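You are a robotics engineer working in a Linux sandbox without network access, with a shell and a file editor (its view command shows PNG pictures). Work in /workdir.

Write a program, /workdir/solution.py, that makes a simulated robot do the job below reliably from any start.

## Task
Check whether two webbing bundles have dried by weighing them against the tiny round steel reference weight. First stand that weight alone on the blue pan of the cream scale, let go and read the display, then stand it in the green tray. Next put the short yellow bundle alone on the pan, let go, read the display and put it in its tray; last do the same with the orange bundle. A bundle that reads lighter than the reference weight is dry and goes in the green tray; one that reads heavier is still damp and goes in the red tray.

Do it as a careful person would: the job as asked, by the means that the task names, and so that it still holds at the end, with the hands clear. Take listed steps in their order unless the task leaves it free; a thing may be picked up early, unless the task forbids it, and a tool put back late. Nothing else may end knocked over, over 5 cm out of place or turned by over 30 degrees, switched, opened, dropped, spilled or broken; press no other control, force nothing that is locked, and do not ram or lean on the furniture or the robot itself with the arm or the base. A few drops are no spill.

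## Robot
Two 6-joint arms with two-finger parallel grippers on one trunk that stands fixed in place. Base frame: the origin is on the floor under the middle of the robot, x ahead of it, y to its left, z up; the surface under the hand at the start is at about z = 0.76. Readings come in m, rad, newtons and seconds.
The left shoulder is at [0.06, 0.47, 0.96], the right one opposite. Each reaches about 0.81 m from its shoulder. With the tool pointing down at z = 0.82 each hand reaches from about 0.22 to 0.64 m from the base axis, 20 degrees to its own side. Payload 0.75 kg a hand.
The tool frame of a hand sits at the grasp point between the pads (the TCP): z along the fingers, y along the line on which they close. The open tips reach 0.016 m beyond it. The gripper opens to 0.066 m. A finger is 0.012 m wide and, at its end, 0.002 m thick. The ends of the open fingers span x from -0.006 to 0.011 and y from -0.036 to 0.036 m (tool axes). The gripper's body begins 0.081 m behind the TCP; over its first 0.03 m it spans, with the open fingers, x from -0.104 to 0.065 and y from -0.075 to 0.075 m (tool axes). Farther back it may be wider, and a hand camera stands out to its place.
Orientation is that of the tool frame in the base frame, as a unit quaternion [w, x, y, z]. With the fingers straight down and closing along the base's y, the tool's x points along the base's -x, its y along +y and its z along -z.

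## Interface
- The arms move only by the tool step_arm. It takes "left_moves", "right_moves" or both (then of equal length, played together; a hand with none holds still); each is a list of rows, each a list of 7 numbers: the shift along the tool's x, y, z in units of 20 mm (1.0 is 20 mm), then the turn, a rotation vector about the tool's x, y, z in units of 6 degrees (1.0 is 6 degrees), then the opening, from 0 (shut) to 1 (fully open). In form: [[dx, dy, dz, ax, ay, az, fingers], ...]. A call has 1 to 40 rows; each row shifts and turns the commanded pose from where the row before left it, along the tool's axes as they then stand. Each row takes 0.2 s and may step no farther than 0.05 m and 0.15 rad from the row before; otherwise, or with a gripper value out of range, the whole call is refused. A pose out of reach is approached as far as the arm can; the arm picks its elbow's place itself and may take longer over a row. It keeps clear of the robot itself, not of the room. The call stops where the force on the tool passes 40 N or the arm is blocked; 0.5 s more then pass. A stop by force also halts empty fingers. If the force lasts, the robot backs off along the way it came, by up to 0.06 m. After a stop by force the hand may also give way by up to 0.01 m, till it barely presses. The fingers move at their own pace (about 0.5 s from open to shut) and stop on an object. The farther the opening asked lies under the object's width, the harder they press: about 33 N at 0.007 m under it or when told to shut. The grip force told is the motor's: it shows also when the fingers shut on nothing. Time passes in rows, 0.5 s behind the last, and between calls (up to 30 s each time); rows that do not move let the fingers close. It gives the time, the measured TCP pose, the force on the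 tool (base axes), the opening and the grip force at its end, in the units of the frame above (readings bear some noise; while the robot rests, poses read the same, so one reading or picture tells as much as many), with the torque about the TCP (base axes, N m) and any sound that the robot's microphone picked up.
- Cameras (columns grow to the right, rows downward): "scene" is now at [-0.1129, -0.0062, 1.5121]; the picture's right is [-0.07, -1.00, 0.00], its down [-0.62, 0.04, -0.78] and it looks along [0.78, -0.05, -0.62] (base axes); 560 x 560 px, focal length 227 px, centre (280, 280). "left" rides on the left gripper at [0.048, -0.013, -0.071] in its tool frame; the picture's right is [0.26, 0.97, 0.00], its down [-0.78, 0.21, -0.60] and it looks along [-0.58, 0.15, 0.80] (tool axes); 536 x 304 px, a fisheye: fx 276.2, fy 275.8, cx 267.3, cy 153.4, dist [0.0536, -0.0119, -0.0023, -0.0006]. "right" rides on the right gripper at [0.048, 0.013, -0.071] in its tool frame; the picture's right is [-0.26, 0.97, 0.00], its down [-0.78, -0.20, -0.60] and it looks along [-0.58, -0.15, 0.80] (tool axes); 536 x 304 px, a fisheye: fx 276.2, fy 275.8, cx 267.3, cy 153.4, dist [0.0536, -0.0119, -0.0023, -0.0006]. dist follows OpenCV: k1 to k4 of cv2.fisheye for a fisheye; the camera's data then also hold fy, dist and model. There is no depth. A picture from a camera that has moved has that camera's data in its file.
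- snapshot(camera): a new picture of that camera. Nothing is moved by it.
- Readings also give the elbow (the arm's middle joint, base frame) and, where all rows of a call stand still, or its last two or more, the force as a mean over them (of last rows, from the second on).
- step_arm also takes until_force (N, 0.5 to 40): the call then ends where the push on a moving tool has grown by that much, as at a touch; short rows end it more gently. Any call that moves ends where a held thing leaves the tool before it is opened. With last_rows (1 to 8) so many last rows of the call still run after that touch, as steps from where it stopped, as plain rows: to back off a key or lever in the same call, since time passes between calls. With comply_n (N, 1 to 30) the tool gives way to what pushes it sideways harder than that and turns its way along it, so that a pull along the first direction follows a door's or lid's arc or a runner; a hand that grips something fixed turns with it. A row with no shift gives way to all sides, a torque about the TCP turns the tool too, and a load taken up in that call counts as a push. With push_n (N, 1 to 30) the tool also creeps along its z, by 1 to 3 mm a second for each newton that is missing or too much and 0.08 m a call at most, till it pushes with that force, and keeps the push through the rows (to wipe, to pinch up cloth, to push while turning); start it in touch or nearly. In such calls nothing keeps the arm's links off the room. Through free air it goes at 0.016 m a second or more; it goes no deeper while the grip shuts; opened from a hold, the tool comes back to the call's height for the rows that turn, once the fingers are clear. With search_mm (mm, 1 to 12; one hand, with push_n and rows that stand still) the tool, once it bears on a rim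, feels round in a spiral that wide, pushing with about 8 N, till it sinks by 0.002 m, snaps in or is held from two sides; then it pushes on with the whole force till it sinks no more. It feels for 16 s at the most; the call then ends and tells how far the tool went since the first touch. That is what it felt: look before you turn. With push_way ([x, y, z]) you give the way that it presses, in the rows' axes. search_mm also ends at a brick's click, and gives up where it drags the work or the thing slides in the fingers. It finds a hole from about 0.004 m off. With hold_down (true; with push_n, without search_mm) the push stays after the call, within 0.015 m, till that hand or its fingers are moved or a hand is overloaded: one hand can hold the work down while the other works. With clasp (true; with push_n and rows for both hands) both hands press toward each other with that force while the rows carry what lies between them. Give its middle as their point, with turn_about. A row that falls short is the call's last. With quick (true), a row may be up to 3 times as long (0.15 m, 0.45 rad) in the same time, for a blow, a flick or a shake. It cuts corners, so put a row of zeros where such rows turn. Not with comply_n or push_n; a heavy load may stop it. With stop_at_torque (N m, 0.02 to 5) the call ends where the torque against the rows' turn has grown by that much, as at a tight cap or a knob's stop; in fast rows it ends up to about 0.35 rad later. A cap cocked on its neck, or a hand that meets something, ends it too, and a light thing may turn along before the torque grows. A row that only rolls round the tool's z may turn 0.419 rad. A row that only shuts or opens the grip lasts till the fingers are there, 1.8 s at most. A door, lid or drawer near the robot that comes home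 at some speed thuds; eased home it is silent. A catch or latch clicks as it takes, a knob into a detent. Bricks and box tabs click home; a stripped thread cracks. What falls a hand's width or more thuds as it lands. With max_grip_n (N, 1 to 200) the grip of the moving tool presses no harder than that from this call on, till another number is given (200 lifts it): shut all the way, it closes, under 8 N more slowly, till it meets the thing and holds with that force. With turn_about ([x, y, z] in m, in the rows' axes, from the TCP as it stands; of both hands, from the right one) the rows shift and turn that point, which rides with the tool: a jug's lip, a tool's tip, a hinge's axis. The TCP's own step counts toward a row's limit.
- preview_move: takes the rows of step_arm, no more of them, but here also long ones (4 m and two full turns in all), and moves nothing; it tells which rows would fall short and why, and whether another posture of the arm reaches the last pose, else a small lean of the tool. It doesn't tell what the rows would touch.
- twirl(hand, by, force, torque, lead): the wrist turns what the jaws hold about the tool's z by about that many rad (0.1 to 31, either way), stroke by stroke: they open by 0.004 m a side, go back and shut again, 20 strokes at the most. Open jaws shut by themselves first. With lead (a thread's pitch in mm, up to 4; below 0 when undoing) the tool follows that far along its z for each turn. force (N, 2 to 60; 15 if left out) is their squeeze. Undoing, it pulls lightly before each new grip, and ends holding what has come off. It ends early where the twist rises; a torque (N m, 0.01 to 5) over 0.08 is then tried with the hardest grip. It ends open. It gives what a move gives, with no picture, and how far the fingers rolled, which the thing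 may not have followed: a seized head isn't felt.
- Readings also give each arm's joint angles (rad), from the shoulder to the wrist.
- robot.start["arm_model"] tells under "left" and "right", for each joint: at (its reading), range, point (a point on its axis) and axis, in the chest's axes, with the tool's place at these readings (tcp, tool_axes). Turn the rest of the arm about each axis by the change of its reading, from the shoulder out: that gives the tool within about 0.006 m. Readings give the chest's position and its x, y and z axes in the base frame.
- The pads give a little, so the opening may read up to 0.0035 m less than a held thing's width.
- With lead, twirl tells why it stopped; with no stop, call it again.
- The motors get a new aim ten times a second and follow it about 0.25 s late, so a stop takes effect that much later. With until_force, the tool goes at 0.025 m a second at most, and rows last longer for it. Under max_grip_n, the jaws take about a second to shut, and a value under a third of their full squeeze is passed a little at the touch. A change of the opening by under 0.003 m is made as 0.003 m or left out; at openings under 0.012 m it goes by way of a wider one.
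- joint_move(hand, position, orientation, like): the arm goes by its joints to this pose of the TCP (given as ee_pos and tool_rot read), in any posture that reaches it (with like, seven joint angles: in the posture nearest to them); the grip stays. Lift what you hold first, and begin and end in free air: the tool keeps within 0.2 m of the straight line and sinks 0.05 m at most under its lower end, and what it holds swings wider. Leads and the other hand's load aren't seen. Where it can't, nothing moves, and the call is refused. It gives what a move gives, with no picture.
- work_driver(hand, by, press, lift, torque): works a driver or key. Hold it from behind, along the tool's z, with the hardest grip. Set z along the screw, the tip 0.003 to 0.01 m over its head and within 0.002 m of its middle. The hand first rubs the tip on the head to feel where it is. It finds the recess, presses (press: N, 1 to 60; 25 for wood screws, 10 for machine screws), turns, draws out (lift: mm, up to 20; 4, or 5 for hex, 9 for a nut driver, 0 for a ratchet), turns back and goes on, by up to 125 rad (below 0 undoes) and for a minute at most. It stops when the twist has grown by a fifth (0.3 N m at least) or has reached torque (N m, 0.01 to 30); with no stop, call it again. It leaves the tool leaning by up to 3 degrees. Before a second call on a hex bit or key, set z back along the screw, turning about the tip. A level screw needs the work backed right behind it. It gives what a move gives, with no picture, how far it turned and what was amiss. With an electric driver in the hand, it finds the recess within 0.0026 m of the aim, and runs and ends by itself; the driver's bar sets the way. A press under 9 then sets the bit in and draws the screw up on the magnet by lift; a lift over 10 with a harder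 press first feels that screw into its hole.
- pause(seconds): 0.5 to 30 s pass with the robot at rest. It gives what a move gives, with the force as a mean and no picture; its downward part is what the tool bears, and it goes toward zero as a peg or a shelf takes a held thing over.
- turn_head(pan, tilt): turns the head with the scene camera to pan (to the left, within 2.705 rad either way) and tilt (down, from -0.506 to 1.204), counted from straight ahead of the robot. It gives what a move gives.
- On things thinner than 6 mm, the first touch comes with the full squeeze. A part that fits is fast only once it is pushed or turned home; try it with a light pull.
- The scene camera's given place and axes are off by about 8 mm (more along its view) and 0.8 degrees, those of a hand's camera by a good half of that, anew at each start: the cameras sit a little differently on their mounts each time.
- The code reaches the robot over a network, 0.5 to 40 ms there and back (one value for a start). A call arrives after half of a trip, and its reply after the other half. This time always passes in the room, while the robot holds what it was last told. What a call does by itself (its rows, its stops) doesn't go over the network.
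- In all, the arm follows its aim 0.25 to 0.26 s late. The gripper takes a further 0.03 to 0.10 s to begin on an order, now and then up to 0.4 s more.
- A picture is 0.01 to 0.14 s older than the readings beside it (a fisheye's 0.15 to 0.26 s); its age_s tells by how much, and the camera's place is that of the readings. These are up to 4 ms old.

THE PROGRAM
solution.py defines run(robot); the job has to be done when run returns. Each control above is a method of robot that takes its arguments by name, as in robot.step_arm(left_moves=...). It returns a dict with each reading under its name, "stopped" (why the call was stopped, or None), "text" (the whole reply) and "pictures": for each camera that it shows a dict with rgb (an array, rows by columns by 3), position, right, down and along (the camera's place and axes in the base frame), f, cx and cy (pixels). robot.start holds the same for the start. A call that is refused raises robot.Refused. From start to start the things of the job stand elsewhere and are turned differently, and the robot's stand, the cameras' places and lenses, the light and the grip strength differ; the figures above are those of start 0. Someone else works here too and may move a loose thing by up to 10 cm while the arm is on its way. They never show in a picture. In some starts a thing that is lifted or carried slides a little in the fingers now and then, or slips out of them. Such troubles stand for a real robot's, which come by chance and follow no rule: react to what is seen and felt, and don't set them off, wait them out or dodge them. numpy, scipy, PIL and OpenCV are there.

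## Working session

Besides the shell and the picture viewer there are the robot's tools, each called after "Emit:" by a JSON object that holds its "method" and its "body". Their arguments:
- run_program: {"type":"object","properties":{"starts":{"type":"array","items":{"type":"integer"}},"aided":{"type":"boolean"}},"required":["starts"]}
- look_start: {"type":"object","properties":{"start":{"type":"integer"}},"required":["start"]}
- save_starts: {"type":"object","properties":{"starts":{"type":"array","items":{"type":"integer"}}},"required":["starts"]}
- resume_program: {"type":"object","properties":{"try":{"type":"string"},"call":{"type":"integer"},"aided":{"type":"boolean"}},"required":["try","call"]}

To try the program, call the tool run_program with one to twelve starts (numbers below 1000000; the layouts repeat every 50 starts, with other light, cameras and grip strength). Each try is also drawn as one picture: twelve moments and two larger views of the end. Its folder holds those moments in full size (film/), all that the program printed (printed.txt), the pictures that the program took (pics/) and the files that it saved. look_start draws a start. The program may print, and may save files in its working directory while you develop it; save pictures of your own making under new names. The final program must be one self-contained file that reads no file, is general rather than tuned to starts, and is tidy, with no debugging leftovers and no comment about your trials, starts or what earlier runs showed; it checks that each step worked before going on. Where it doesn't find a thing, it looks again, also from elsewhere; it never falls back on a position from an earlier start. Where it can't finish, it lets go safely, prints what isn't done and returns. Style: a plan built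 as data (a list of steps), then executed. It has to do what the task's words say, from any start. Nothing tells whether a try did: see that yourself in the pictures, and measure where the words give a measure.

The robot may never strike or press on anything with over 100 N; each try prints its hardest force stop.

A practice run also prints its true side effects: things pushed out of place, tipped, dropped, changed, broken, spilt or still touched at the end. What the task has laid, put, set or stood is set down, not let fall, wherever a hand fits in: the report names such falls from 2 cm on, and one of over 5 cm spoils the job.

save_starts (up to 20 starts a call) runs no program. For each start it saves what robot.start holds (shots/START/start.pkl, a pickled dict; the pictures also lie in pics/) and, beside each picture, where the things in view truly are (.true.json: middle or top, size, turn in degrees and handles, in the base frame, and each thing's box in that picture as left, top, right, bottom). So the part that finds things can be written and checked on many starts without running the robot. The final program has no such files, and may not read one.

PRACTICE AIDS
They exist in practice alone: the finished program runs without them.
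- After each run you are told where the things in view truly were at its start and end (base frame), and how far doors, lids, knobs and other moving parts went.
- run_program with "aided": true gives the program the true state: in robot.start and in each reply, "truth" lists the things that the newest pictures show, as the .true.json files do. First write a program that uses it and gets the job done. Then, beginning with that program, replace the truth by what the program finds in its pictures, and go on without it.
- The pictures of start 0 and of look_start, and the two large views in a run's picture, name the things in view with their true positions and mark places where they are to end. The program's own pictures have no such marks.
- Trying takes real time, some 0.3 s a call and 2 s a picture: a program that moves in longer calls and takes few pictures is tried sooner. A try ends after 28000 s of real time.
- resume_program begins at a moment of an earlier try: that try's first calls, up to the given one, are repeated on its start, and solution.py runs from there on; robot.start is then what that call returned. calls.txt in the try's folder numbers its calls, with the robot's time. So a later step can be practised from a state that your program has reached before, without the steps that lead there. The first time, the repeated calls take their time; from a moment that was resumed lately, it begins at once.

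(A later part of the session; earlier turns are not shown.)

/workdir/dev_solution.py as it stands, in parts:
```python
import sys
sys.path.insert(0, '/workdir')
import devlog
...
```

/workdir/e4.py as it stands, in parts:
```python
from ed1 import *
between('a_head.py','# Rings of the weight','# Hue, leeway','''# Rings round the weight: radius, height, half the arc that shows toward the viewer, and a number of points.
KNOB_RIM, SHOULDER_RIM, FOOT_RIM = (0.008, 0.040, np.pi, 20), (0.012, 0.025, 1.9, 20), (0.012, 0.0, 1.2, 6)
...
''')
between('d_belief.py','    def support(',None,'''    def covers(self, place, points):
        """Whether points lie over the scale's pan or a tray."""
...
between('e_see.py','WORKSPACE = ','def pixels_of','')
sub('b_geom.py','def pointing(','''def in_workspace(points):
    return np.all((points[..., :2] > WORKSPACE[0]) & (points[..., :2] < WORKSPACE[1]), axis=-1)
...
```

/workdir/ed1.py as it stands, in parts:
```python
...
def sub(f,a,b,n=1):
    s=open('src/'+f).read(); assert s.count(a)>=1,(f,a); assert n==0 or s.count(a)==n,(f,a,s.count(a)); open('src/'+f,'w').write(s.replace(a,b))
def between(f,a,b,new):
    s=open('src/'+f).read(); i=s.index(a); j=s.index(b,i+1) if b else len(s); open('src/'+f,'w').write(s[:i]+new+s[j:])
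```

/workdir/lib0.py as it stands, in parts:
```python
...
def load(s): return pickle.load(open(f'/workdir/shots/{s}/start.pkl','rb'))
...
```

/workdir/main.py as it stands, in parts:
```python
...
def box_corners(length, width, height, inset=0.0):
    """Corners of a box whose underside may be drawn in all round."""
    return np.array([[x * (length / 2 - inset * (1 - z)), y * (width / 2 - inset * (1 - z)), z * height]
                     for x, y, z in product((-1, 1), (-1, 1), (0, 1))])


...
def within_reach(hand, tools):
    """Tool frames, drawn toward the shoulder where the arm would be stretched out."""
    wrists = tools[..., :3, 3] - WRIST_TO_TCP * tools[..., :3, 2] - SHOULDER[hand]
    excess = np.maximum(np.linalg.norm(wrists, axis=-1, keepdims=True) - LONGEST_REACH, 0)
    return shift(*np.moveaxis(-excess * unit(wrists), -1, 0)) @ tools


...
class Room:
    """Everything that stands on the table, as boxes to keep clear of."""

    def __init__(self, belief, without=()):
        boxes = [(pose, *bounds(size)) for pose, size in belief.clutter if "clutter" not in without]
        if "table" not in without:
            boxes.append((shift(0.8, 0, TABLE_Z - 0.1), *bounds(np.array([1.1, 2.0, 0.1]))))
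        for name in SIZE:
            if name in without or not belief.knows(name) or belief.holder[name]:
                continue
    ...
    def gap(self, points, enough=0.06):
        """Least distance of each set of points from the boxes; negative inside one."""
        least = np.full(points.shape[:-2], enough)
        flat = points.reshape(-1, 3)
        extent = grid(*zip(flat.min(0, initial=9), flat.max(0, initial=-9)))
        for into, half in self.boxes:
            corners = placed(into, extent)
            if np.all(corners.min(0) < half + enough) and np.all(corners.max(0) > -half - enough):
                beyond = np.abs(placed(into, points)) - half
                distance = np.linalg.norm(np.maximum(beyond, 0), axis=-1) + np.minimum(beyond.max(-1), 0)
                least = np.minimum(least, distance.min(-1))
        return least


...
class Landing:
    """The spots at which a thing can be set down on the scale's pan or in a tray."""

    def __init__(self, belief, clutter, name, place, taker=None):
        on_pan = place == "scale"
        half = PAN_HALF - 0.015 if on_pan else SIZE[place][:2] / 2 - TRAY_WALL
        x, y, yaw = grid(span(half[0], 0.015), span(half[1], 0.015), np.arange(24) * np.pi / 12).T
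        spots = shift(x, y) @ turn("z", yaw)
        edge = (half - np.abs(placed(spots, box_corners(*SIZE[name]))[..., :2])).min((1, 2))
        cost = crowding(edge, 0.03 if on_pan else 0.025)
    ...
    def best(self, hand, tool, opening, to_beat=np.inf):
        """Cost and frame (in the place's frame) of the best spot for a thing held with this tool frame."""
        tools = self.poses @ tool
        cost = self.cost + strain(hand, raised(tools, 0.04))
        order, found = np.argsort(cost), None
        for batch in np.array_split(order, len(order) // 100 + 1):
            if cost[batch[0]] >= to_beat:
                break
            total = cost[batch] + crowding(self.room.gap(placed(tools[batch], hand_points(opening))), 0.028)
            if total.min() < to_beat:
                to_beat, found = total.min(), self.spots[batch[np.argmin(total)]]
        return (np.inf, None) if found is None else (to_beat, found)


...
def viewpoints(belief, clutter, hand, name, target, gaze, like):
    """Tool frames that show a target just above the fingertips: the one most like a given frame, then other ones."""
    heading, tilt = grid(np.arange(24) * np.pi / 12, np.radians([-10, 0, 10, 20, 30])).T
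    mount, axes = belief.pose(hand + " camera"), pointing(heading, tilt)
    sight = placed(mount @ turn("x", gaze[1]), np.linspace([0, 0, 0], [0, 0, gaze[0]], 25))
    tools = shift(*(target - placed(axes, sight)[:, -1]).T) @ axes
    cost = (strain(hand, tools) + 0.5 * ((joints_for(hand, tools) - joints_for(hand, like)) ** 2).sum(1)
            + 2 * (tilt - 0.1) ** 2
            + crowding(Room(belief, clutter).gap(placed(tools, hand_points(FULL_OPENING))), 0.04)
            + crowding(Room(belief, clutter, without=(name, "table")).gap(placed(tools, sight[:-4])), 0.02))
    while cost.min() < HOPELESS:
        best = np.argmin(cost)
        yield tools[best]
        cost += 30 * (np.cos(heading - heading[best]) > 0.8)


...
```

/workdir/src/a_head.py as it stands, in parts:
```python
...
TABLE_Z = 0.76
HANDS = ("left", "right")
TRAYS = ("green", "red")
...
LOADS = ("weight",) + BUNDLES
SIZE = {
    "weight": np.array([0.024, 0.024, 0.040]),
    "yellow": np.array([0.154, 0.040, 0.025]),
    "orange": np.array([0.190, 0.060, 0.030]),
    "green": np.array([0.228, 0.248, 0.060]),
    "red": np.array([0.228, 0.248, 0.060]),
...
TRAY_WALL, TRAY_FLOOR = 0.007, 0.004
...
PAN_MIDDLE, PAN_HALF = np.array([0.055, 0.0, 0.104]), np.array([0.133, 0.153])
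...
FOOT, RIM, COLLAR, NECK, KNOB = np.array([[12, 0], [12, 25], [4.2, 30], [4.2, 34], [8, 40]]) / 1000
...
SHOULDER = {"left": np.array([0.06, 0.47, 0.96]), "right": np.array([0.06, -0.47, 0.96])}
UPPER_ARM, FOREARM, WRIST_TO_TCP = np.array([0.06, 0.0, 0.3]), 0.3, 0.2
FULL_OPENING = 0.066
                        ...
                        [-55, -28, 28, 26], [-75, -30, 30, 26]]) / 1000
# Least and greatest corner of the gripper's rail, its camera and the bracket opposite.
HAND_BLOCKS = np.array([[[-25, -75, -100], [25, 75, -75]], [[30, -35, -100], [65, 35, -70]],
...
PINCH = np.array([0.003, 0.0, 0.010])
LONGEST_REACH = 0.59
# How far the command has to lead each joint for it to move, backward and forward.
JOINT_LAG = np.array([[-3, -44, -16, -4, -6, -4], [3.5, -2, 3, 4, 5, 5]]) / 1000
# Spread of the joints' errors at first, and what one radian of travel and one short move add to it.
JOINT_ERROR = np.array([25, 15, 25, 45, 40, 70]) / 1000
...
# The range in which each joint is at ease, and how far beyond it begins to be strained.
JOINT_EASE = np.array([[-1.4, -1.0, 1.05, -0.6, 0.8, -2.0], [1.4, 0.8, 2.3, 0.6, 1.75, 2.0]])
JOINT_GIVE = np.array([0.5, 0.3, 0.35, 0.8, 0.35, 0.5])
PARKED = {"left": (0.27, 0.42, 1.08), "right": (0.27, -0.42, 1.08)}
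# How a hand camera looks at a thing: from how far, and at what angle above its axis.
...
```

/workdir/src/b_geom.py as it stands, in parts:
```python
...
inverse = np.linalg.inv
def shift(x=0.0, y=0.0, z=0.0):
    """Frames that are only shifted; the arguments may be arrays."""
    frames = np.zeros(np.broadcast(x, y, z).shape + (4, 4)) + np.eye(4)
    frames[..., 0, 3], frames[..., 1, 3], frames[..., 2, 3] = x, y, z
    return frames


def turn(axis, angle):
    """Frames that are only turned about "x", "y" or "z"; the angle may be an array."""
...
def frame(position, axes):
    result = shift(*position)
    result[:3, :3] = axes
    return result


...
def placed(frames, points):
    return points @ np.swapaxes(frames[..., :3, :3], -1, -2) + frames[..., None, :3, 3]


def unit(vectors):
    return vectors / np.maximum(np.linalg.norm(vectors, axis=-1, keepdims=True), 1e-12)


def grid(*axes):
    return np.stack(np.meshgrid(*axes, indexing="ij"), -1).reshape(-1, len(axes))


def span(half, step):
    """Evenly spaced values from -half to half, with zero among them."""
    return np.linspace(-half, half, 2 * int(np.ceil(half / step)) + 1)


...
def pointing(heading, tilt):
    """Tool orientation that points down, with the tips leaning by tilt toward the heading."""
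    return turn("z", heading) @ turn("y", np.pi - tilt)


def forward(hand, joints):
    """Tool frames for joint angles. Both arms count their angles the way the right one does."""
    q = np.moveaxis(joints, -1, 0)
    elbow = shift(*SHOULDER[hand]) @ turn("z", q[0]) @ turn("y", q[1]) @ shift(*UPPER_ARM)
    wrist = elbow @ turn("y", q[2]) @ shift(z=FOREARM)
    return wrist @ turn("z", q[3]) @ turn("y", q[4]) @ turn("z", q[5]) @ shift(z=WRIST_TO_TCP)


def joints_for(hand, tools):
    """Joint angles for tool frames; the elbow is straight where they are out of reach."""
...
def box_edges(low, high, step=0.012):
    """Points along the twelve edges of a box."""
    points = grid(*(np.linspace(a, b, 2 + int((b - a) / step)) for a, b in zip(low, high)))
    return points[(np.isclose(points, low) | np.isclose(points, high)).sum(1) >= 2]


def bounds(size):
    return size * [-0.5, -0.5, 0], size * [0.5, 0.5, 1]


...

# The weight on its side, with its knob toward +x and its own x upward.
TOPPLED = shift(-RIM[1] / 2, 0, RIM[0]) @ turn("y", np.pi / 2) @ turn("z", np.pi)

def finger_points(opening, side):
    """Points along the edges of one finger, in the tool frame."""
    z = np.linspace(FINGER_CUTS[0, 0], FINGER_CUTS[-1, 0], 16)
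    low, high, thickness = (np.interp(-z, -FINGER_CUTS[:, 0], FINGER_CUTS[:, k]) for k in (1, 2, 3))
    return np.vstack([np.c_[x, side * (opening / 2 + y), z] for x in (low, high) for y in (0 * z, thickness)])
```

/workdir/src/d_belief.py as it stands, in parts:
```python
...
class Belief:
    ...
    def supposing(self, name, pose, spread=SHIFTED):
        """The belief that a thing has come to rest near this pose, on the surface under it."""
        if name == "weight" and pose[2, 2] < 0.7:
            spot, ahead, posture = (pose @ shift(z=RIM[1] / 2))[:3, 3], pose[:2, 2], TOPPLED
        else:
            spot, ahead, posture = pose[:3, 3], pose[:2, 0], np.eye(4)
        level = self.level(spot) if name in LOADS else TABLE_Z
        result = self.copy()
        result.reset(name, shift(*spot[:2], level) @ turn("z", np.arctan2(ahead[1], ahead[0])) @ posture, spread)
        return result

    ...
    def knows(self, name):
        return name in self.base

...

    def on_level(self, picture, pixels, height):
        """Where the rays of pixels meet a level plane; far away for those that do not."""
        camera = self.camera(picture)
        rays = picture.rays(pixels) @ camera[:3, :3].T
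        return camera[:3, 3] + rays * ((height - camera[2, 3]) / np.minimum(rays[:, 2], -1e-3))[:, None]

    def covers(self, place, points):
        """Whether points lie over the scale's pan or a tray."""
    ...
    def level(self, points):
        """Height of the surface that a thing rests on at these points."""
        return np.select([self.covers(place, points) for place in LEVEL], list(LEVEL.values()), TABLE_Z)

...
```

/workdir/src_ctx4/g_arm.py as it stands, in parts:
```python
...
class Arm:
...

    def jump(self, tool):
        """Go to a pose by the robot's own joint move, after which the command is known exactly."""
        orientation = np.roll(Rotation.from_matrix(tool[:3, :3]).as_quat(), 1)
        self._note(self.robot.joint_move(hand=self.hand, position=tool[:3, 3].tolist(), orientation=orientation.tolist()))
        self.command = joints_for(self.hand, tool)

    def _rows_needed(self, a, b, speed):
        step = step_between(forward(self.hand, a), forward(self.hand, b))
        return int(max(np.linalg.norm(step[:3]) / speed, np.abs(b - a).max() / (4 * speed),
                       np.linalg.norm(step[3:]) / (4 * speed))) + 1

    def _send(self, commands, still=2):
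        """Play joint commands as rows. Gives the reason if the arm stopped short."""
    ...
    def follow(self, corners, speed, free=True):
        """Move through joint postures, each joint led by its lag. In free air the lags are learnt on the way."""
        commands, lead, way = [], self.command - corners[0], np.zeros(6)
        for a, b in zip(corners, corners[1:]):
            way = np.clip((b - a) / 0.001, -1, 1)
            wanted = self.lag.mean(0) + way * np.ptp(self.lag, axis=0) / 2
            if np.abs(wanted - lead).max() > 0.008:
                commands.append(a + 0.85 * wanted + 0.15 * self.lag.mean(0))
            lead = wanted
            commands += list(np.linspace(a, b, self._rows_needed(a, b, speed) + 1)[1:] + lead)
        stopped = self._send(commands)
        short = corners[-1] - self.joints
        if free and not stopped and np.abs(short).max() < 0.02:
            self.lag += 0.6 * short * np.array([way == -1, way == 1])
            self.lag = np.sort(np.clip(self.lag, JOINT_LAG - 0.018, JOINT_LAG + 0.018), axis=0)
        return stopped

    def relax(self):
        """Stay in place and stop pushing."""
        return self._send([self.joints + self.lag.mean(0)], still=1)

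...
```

```bash
cd /workdir && cp -r src src_ctx5 && cat > /tmp/e1.py <<'EOF'
import sys; sys.path.insert(0,'/workdir')
from ed1 import *
# ---- constants
between('a_head.py',"# Least and greatest corner of the gripper's rail","PINCH =",
'''# Least and greatest corner of the gripper's rail, its camera, the bracket opposite and the wrist.
HAND_BLOCKS = np.array([[[-25, -75, -100], [25, 75, -75]], [[30, -35, -100], [65, 35, -70]],
                        [[-110, -35, -150], [-60, 35, -100]], [[-40, -40, -240], [40, 40, -100]]]) / 1000
''')
between('a_head.py',"# How far the command has to lead","# Spread of the joints",
'''# How far the command has to lead each joint for it to move, backward and forward: with the wrist at its usual
# distance from the shoulder, and more for each metre beyond that.
JOINT_LAG = np.array([[-3, -42, -14, -3, -5, -3], [3, -4, 2, 3, 4, 4]]) / 1000
USUAL_REACH, LAG_BY_REACH = 0.4, np.array([[0, -75, 0, 0, 0, 0], [0, -35, 0, 0, 0, 0]]) / 1000
''')
between('a_head.py',"JOINT_EASE =","PARKED =",
'''JOINT_EASE = np.array([[-1.4, -1.0, 1.05, -0.6, 0.8, -2.5], [1.4, 0.8, 2.3, 0.6, 1.75, 2.5]])
JOINT_GIVE = np.array([0.5, 0.3, 0.35, 0.8, 0.35, 0.22])
''')
sub('b_geom.py','''TOPPLED = shift(''','''UPRIGHT, TOPPLED = np.eye(4), shift(''')
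sub('b_geom.py','''# The weight on its side, with its knob toward +x and its own x upward.''','''# A thing's frame over the spot where it rests. On its side, the weight has its knob toward +x and its own x upward.''')
# ---- belief
between('d_belief.py','''        if name == "weight" and pose[2, 2] < 0.7:''','''        level = self.level(spot)''',
'''        if name != "weight":
            spot, ahead, posture = pose[:3, 3], pose[:2, 0], UPRIGHT
        elif pose[2, 2] < 0.7:
            spot, ahead, posture = (pose @ inverse(TOPPLED))[:3, 3], pose[:2, 2], TOPPLED
        else:
            spot, ahead, posture = pose[:3, 3], (1, 0), UPRIGHT
''')
sub('d_belief.py','''(pose @ inverse(TOPPLED))[:3, 3]''','''(pose @ shift(z=RIM[1] / 2))[:3, 3]''')
sub('d_belief.py','''    def on_level(self''','''    def touched(self, hand, joints, height):
        """Learn from a touch that the tool, at these joint readings, truly has this height."""
        slot, small = self.SLOT[hand], 1e-5
        heights = forward(hand, joints + self.mean[slot] + small * np.eye(7, 6, -1))[:, 2, 3]
        slopes = (heights[1:] - heights[0]) / small
        link = self.covariance[:, slot] @ slopes
        gain = link / (slopes @ link[slot] + 0.003 ** 2)
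        self.mean = self.mean + gain * (height - heights[0])
        self.covariance = self.covariance - np.outer(gain, link)

    def on_level(self''')
# ---- arm
sub('g_arm.py','''    def jump(self, tool):''','''    def lead(self, joints, way=0.0):
        """How far the command has to lie off these joint angles, for joints that go backward (-1) to forward (1)."""
        wrist = (forward(self.hand, joints) @ shift(z=-WRIST_TO_TCP))[:3, 3] - SHOULDER[self.hand]
        backward, onward = self.lag + LAG_BY_REACH * (np.hypot(*wrist[:2]) - USUAL_REACH)
        return ((1 - way) * backward + (1 + way) * onward) / 2

    def jump(self, tool):''')
between('g_arm.py','''            wanted = self.lag.mean(0)''','''        stopped = self._send(commands)''',
'''            if np.abs(self.lead(a, way) - lead).max() > 0.008:
                commands.append(a + self.lead(a, 0.85 * way))
            lead = self.lead(b, way)
            commands += list(np.linspace(a + self.lead(a, way), b + lead, self._rows_needed(a, b, speed) + 1)[1:])
''')
sub('g_arm.py','self.joints + self.lag.mean(0)','self.joints + self.lead(self.joints)')
EOF
python /tmp/e1.py && cat > src/f_plan.py <<'EOF'


# ------------------------------------------------------------------ choosing grips, spots and viewpoints
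# Choices are ranked by a cost: under 1 is easy, 4 is tight, and above HOPELESS is not tried.

DETOUR, HOPELESS = 5.0, 22.0
HAND_BODY = np.vstack([box_edges(*block, 0.02) for block in HAND_BLOCKS])


class Aim(NamedTuple):
    """Where and how a thing is to be set down."""
    place: str
    takers: tuple = ()  # hands of which one has to reach it there
    on_side: bool = False


class Grip(NamedTuple):
    hand: str
    tool: np.ndarray  # in the thing's frame
    opening: float
    gap: float  # between each open finger and the thing
    aim: Aim
    cost: float


def both_fingers(opening):
    """Points along the edges of both fingers, in the tool frame; the opening may be an array."""
    finger = finger_points(0.0, 1) + np.multiply.outer(opening / 2, [[0, 1, 0]])
    return np.concatenate([finger, finger * [1, -1, 1]], -2)


def hand_points(opening):
    return np.vstack([both_fingers(opening), HAND_BODY])


def raised(frames, lift):
    return shift(z=lift) @ frames


def within_reach(hand, tools):
    """Tool frames, drawn toward the shoulder where the arm would be stretched out."""
    wrists = tools[..., :3, 3] - WRIST_TO_TCP * tools[..., :3, 2] - SHOULDER[hand]
    excess = np.maximum(np.linalg.norm(wrists, axis=-1, keepdims=True) - LONGEST_REACH, 0)
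    return shift(*np.moveaxis(-excess * unit(wrists), -1, 0)) @ tools


def strain(hand, tools):
    """How hard it is for an arm to hold the tool a little above these frames."""
    joints = joints_for(hand, raised(tools, 0.04))
    return ((np.abs(joints - np.clip(joints, *JOINT_EASE)) / JOINT_GIVE) ** 4).sum(-1) + 0.05 * joints[..., 5] ** 2


def crowding(gap, wanted):
    return 4 * (np.maximum(wanted - gap, 0) / wanted) ** 2 + 600 * np.maximum(-gap, 0)


class Room:
    """Everything that stands on the table, as boxes to keep clear of."""

    def __init__(self, belief, without=()):
        boxes = [(pose, *bounds(size)) for pose, size in belief.clutter if "clutter" not in without]
        if "table" not in without:
            boxes.append((shift(0.8, 0, TABLE_Z - 0.1), *bounds(np.array([1.1, 2.0, 0.1]))))
        for name in SIZE:
            if name in without or not belief.knows(name) or belief.holder[name]:
                continue
            low, high = bounds(SIZE[name])
            if name in TRAYS:
                for wall in np.eye(3, dtype=bool)[:2]:
                    boxes.append((belief.pose(name), low, np.where(wall, low + TRAY_WALL, high)))
                    boxes.append((belief.pose(name), np.where(wall, high - TRAY_WALL, low), high))
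            elif name == "scale":
                boxes.append((belief.pose(name), low, np.r_[high[:2], FRONT_HEIGHT]))
                boxes.append((belief.pose(name), np.r_[FRONT_END, low[1:]], high))
            else:
                boxes.append((belief.pose(name), low, high))
        self.boxes = [(inverse(pose @ shift(*(low + high) / 2)), (high - low) / 2) for pose, low, high in boxes]

    def gap(self, points, enough=0.06):
        """Least distance of each set of points from the boxes; negative inside one."""
        least = np.full(points.shape[:-2], enough)
        flat = points.reshape(-1, 3)
        extent = grid(*zip(flat.min(0, initial=9), flat.max(0, initial=-9)))
        for into, half in self.boxes:
            corners = placed(into, extent)
            if np.all(corners.min(0) < half + enough) and np.all(corners.max(0) > -half - enough):
                beyond = np.abs(placed(into, points)) - half
                distance = np.linalg.norm(np.maximum(beyond, 0), axis=-1) + np.minimum(beyond.max(-1), 0)
                least = np.minimum(least, distance.min(-1))
        return least


class Surroundings:
    """What a hand has to keep clear of at a thing. Only its fingers may come close to the surface under that."""

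    def __init__(self, belief, name, on_pan):
        self.for_body = Room(belief, without=(name,))
        self.for_fingers = Room(belief, without=(name, "table") + ("scale",) * int(on_pan))

    def gap(self, tools, opening):
        return np.minimum(self.for_body.gap(placed(tools, HAND_BODY)),
                          self.for_fingers.gap(placed(tools, both_fingers(opening))))


def grip_shapes(name, toppled=False):
    """Ways to hold a thing: tool frames in its frame, openings, gaps and what each costs by itself.

    Those that differ only by a turn that leaves the thing the same are given once.
    """
    _, width, height = SIZE[name]
    if toppled:
        options, height = grid(np.radians(np.arange(-40, 31, 5)), [0.0], [0.002], [0.007, 0.014], [0, np.pi]), width
    elif name == "weight":
        options = grid(np.radians([0, 10, 20, 27, 34]), [0.0], [0.0], [0.009, 0.016], [0.0])
    else:
        options = grid(np.radians(np.arange(-20, 41, 10)), np.radians(span(18, 4.5)), span(0.04, 0.01),
                       [0.004, 0.007, 0.012] if width < 0.05 else [0.012], [0.0])
    tilt, roll, offset, gap, heading = options.T
    across = width * np.cos(roll) + (height - 0.004) * np.abs(np.sin(roll))
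    opening = np.minimum(across + 2 * gap, FULL_OPENING)
    gap = (opening - across) / 2
    rolled = shift(offset, 0, min(height / 2, 0.015)) @ turn("x", roll)
    leaning = pointing(heading, tilt) @ shift(*-PINCH)
    lowest_tip = placed(rolled @ leaning, both_fingers(opening))[..., 2].min(-1)
    tip_height = 0.002 if toppled else 0.006 if name == "weight" else 0.007 - 0.012 * np.abs(roll)
    tools = rolled @ shift(z=(tip_height - lowest_tip) / np.cos(roll)) @ leaning
    cost = ((offset * width / 0.0014) ** 2 + (roll / 0.25) ** 2 + (roll / 0.27) ** 6 + 0.4 * (tilt / 0.6) ** 2
            + 1.5 * (0.003 / np.maximum(gap, 1e-4)) ** 2)
    return inverse(TOPPLED if toppled else UPRIGHT) @ tools, opening, gap, cost


def taking_strain(name, poses, aim):
    """How hard it will be for the best of the takers to grip a thing at these poses, so as to carry it on upright."""
    tools, _, _, cost = grip_shapes(name, aim.on_side)
    if aim.on_side:
        tools = tools[tools[:, 2, 2] < -0.55]
    else:
        tools = np.concatenate(turn("z", [[0], [np.pi]]) @ tools[cost < 2.5][::3])
    return np.min([strain(hand, poses @ tool) for hand in aim.takers for tool in tools], axis=0)


class Landing:
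    """The spots at which a thing can be set down on the scale's pan or in a tray."""

    def __init__(self, belief, name, aim):
        on_pan = aim.place == "scale"
        half = PAN_HALF - 0.015 if on_pan else SIZE[aim.place][:2] / 2 - TRAY_WALL
        x, y, yaw = grid(span(half[0], 0.015), span(half[1], 0.015), np.arange(24) * np.pi / 12).T
        spots = shift(x, y) @ turn("z", yaw) @ (TOPPLED if aim.on_side else UPRIGHT)
        edge = (half - np.abs(placed(spots, box_corners(*SIZE[name]))[..., :2])).min((1, 2))
        cost = crowding(edge, 0.07 if aim.on_side else 0.03 if on_pan else 0.025)
        if not on_pan and name != LOADS[-1]:
            cost += (1.5 if name == "weight" else 0.4) * np.maximum(1 - np.abs(y) / 0.07, 0) ** 2
        spots = shift(*PAN_MIDDLE if on_pan else (0, 0, TRAY_FLOOR)) @ spots
        self.spots, self.cost = spots[edge > 0.004], cost[edge > 0.004]
        self.poses, self.around = belief.pose(aim.place) @ self.spots, Surroundings(belief, name, on_pan)
        others = Room(belief, without=(name, "clutter", "table", "scale") + TRAYS)
        self.cost += crowding(others.gap(placed(self.poses, box_edges(*bounds(SIZE[name])))), 0.03)
        if aim.takers:
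            self.cost += taking_strain(name, self.poses, aim)

    def best(self, hand, tool, opening, to_beat=np.inf):
        """Cost and frame (in the place's frame) of the best spot for a thing held with this tool frame."""
        tools = self.poses @ tool
        cost = self.cost + strain(hand, tools)
        order, found = np.argsort(cost), None
        for batch in np.array_split(order, len(order) // 100 + 1):
            if cost[batch[0]] >= to_beat:
                break
            total = cost[batch] + crowding(self.around.gap(tools[batch], opening), 0.028)
            if total.min() < to_beat:
                to_beat, found = total.min(), self.spots[batch[np.argmin(total)]]
        return (np.inf, None) if found is None else (to_beat, found)


def best_grip(belief, name, aims):
    """The grip that serves best both to take a thing and to land it, or None. Later aims count as detours."""
    pose, toppled = belief.pose(name), belief.toppled(name)
    around = Surroundings(belief, name, belief.covers("scale", pose[:3, 3]))
    shapes, opening, gap, own_cost = grip_shapes(name, toppled)
    headings = turn("z", np.linspace(0, 2 * np.pi, 1 if toppled else 24 if name == "weight" else 2, endpoint=False))
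    tools = pose @ headings[:, None] @ shapes
    crowded = np.array([crowding(around.gap(row, opening), 0.016) for row in tools])
    costs = {hand: own_cost + crowded + strain(hand, tools) for hand in HANDS}
    choices = sorted((cost, hand, k) for hand in HANDS for k, cost in enumerate(costs[hand].min(0)))
    least, best = HOPELESS, None
    for detour, aim in zip(DETOUR * np.arange(len(aims)), aims):
        if choices[0][0] + detour >= least:
            break
        landing = Landing(belief, name, aim)
        for taking, hand, k in choices:
            if taking + detour + landing.cost.min() >= least:
                break
            cost, spot = landing.best(hand, shapes[k], opening[k], least - taking - detour)
            if spot is not None:
                least = taking + detour + cost
                best = Grip(hand, headings[np.argmin(costs[hand][:, k])] @ shapes[k], opening[k], gap[k], aim, least)
    return best


def viewpoints(belief, hand, name, target, gaze, like):
    """Tool frames that show a target just above the fingertips: the one most like a given frame, then other ones."""
    heading, tilt = grid(np.arange(24) * np.pi / 12, np.radians([-10, 0, 10, 20, 30])).T
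    mount, axes = belief.pose(hand + " camera"), pointing(heading, tilt)
    sight = placed(mount @ turn("x", gaze[1]), np.linspace([0, 0, 0], [0, 0, gaze[0]], 25))
    tools = shift(*(target - placed(axes, sight)[:, -1]).T) @ axes
    cost = (strain(hand, raised(tools, -0.04)) + 0.5 * ((joints_for(hand, tools) - joints_for(hand, like)) ** 2).sum(1)
            + 2 * (tilt - 0.1) ** 2
            + crowding(Room(belief).gap(placed(tools, hand_points(FULL_OPENING))), 0.04)
            + crowding(Room(belief, without=(name, "table")).gap(placed(tools, sight[:-4])), 0.02))
    while cost.min() < HOPELESS:
        best = np.argmin(cost)
        yield tools[best]
        cost += 30 * (np.cos(heading - heading[best]) > 0.8)
EOF
cat t_plan.py; cat shots/0/pics/000_scene.true.json | python -c "
import json,sys
for t in json.load(sys.stdin): print(t)" | cut -c1-400
```

```text
from main import *
import main,json,time,sys
from dev import find
np.set_printoptions(suppress=True,precision=3,linewidth=200)
def world(s):
    T=sum([json.load(open(f'shots/{s}/pics/000_{c}.true.json'))['things'] for c in ('scene','left','right')],[]); b=Belief()
    for n,tn in (('green','green pass tray'),('red','red reject tray')):
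        t=find(T,tn)['top']; b.reset(n,shift(t[0],t[1],.76),[3e-4]*6)
    t=find(T,'counting scale pan')['top']; b.reset('scale',shift(t[0]-.055,t[1],.76),[3e-4]*6); dy=t[1]-.043
    for n,L in (('yellow',.154),('orange',.19)):
        t=find(T,'webbing bundle',L); b.reset(n,shift(*t['centre'][:2],.76)@turn('z',np.radians(t['yaw'])),[3e-4]*5+[.006])
    t=find(T,'check weight'); b.reset('weight',shift(*t['centre'][:2],.76),[3e-4]*6)
    return b,[(shift(.658,-.45+dy,.76),np.array([.2,.6,.12])),(shift(.5,-.28+dy-.66,.76),np.array([.52,.4,.12]))]
def descr(T):
    z=T[:3,2]; x=-T[:3,0]; h=np.arctan2(x[1],x[0]); l=(turn('z',-h)@T)[:3,2]
    return '%s hd%4.0f tilt%3.0f roll%3.0f'%(T[:3,3],np.degrees(h),np.degrees(np.arctan2(l[0],-l[2])),np.degrees(np.arcsin(T[2,1])))
def step(b,cr,n,pl,taker=None):
    t=time.time(); L=Landing(b,cr,n,pl,taker); g=best_grip(b,cr,n,L)
    if not g: print('  ',n,pl,'NONE',round(time.time()-t,1)); return False
    P=b.pose(n)@g.tool; c,sp=L.best(g.hand,g.tool,g.opening); Q=b.pose(pl)@sp@g.tool
    gp=Room(b,cr,without=(n,'table')+('scale',)*int(b.covers('scale',P[:3,3]))).gap(placed(P,hand_points(g.opening)))
    print('  ',n[:3],pl[:3],g.hand[0],descr(P),'op%.0f gap%.0f clr%3.0f off%3.0f q3 %.2f'%(g.opening*1e3,g.gap*1e3,gp*1e3,g.tool[0,3]*1e3,joints_for(g.hand,P)[2]),'->',descr(Q),'c%.1f clr%.0f q3 %.2f'%(c,1e3*L.room.gap(placed(Q,hand_points(g.opening))),joints_for(g.hand,Q)[2]),'%.1fs'%(time.time()-t))
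    b.reset(n,b.pose(pl)@sp,[3e-4]*6); return True
if __name__=='__main__':
  for s in map(int,sys.argv[1:]):
    b,cr=world(s); print(s)
    for n,pl in [('weight','scale'),('weight','green'),('yellow','scale'),('yellow','green'),('orange','scale'),('orange','red')]: step(b,cr,n,pl)
time_s
things
```

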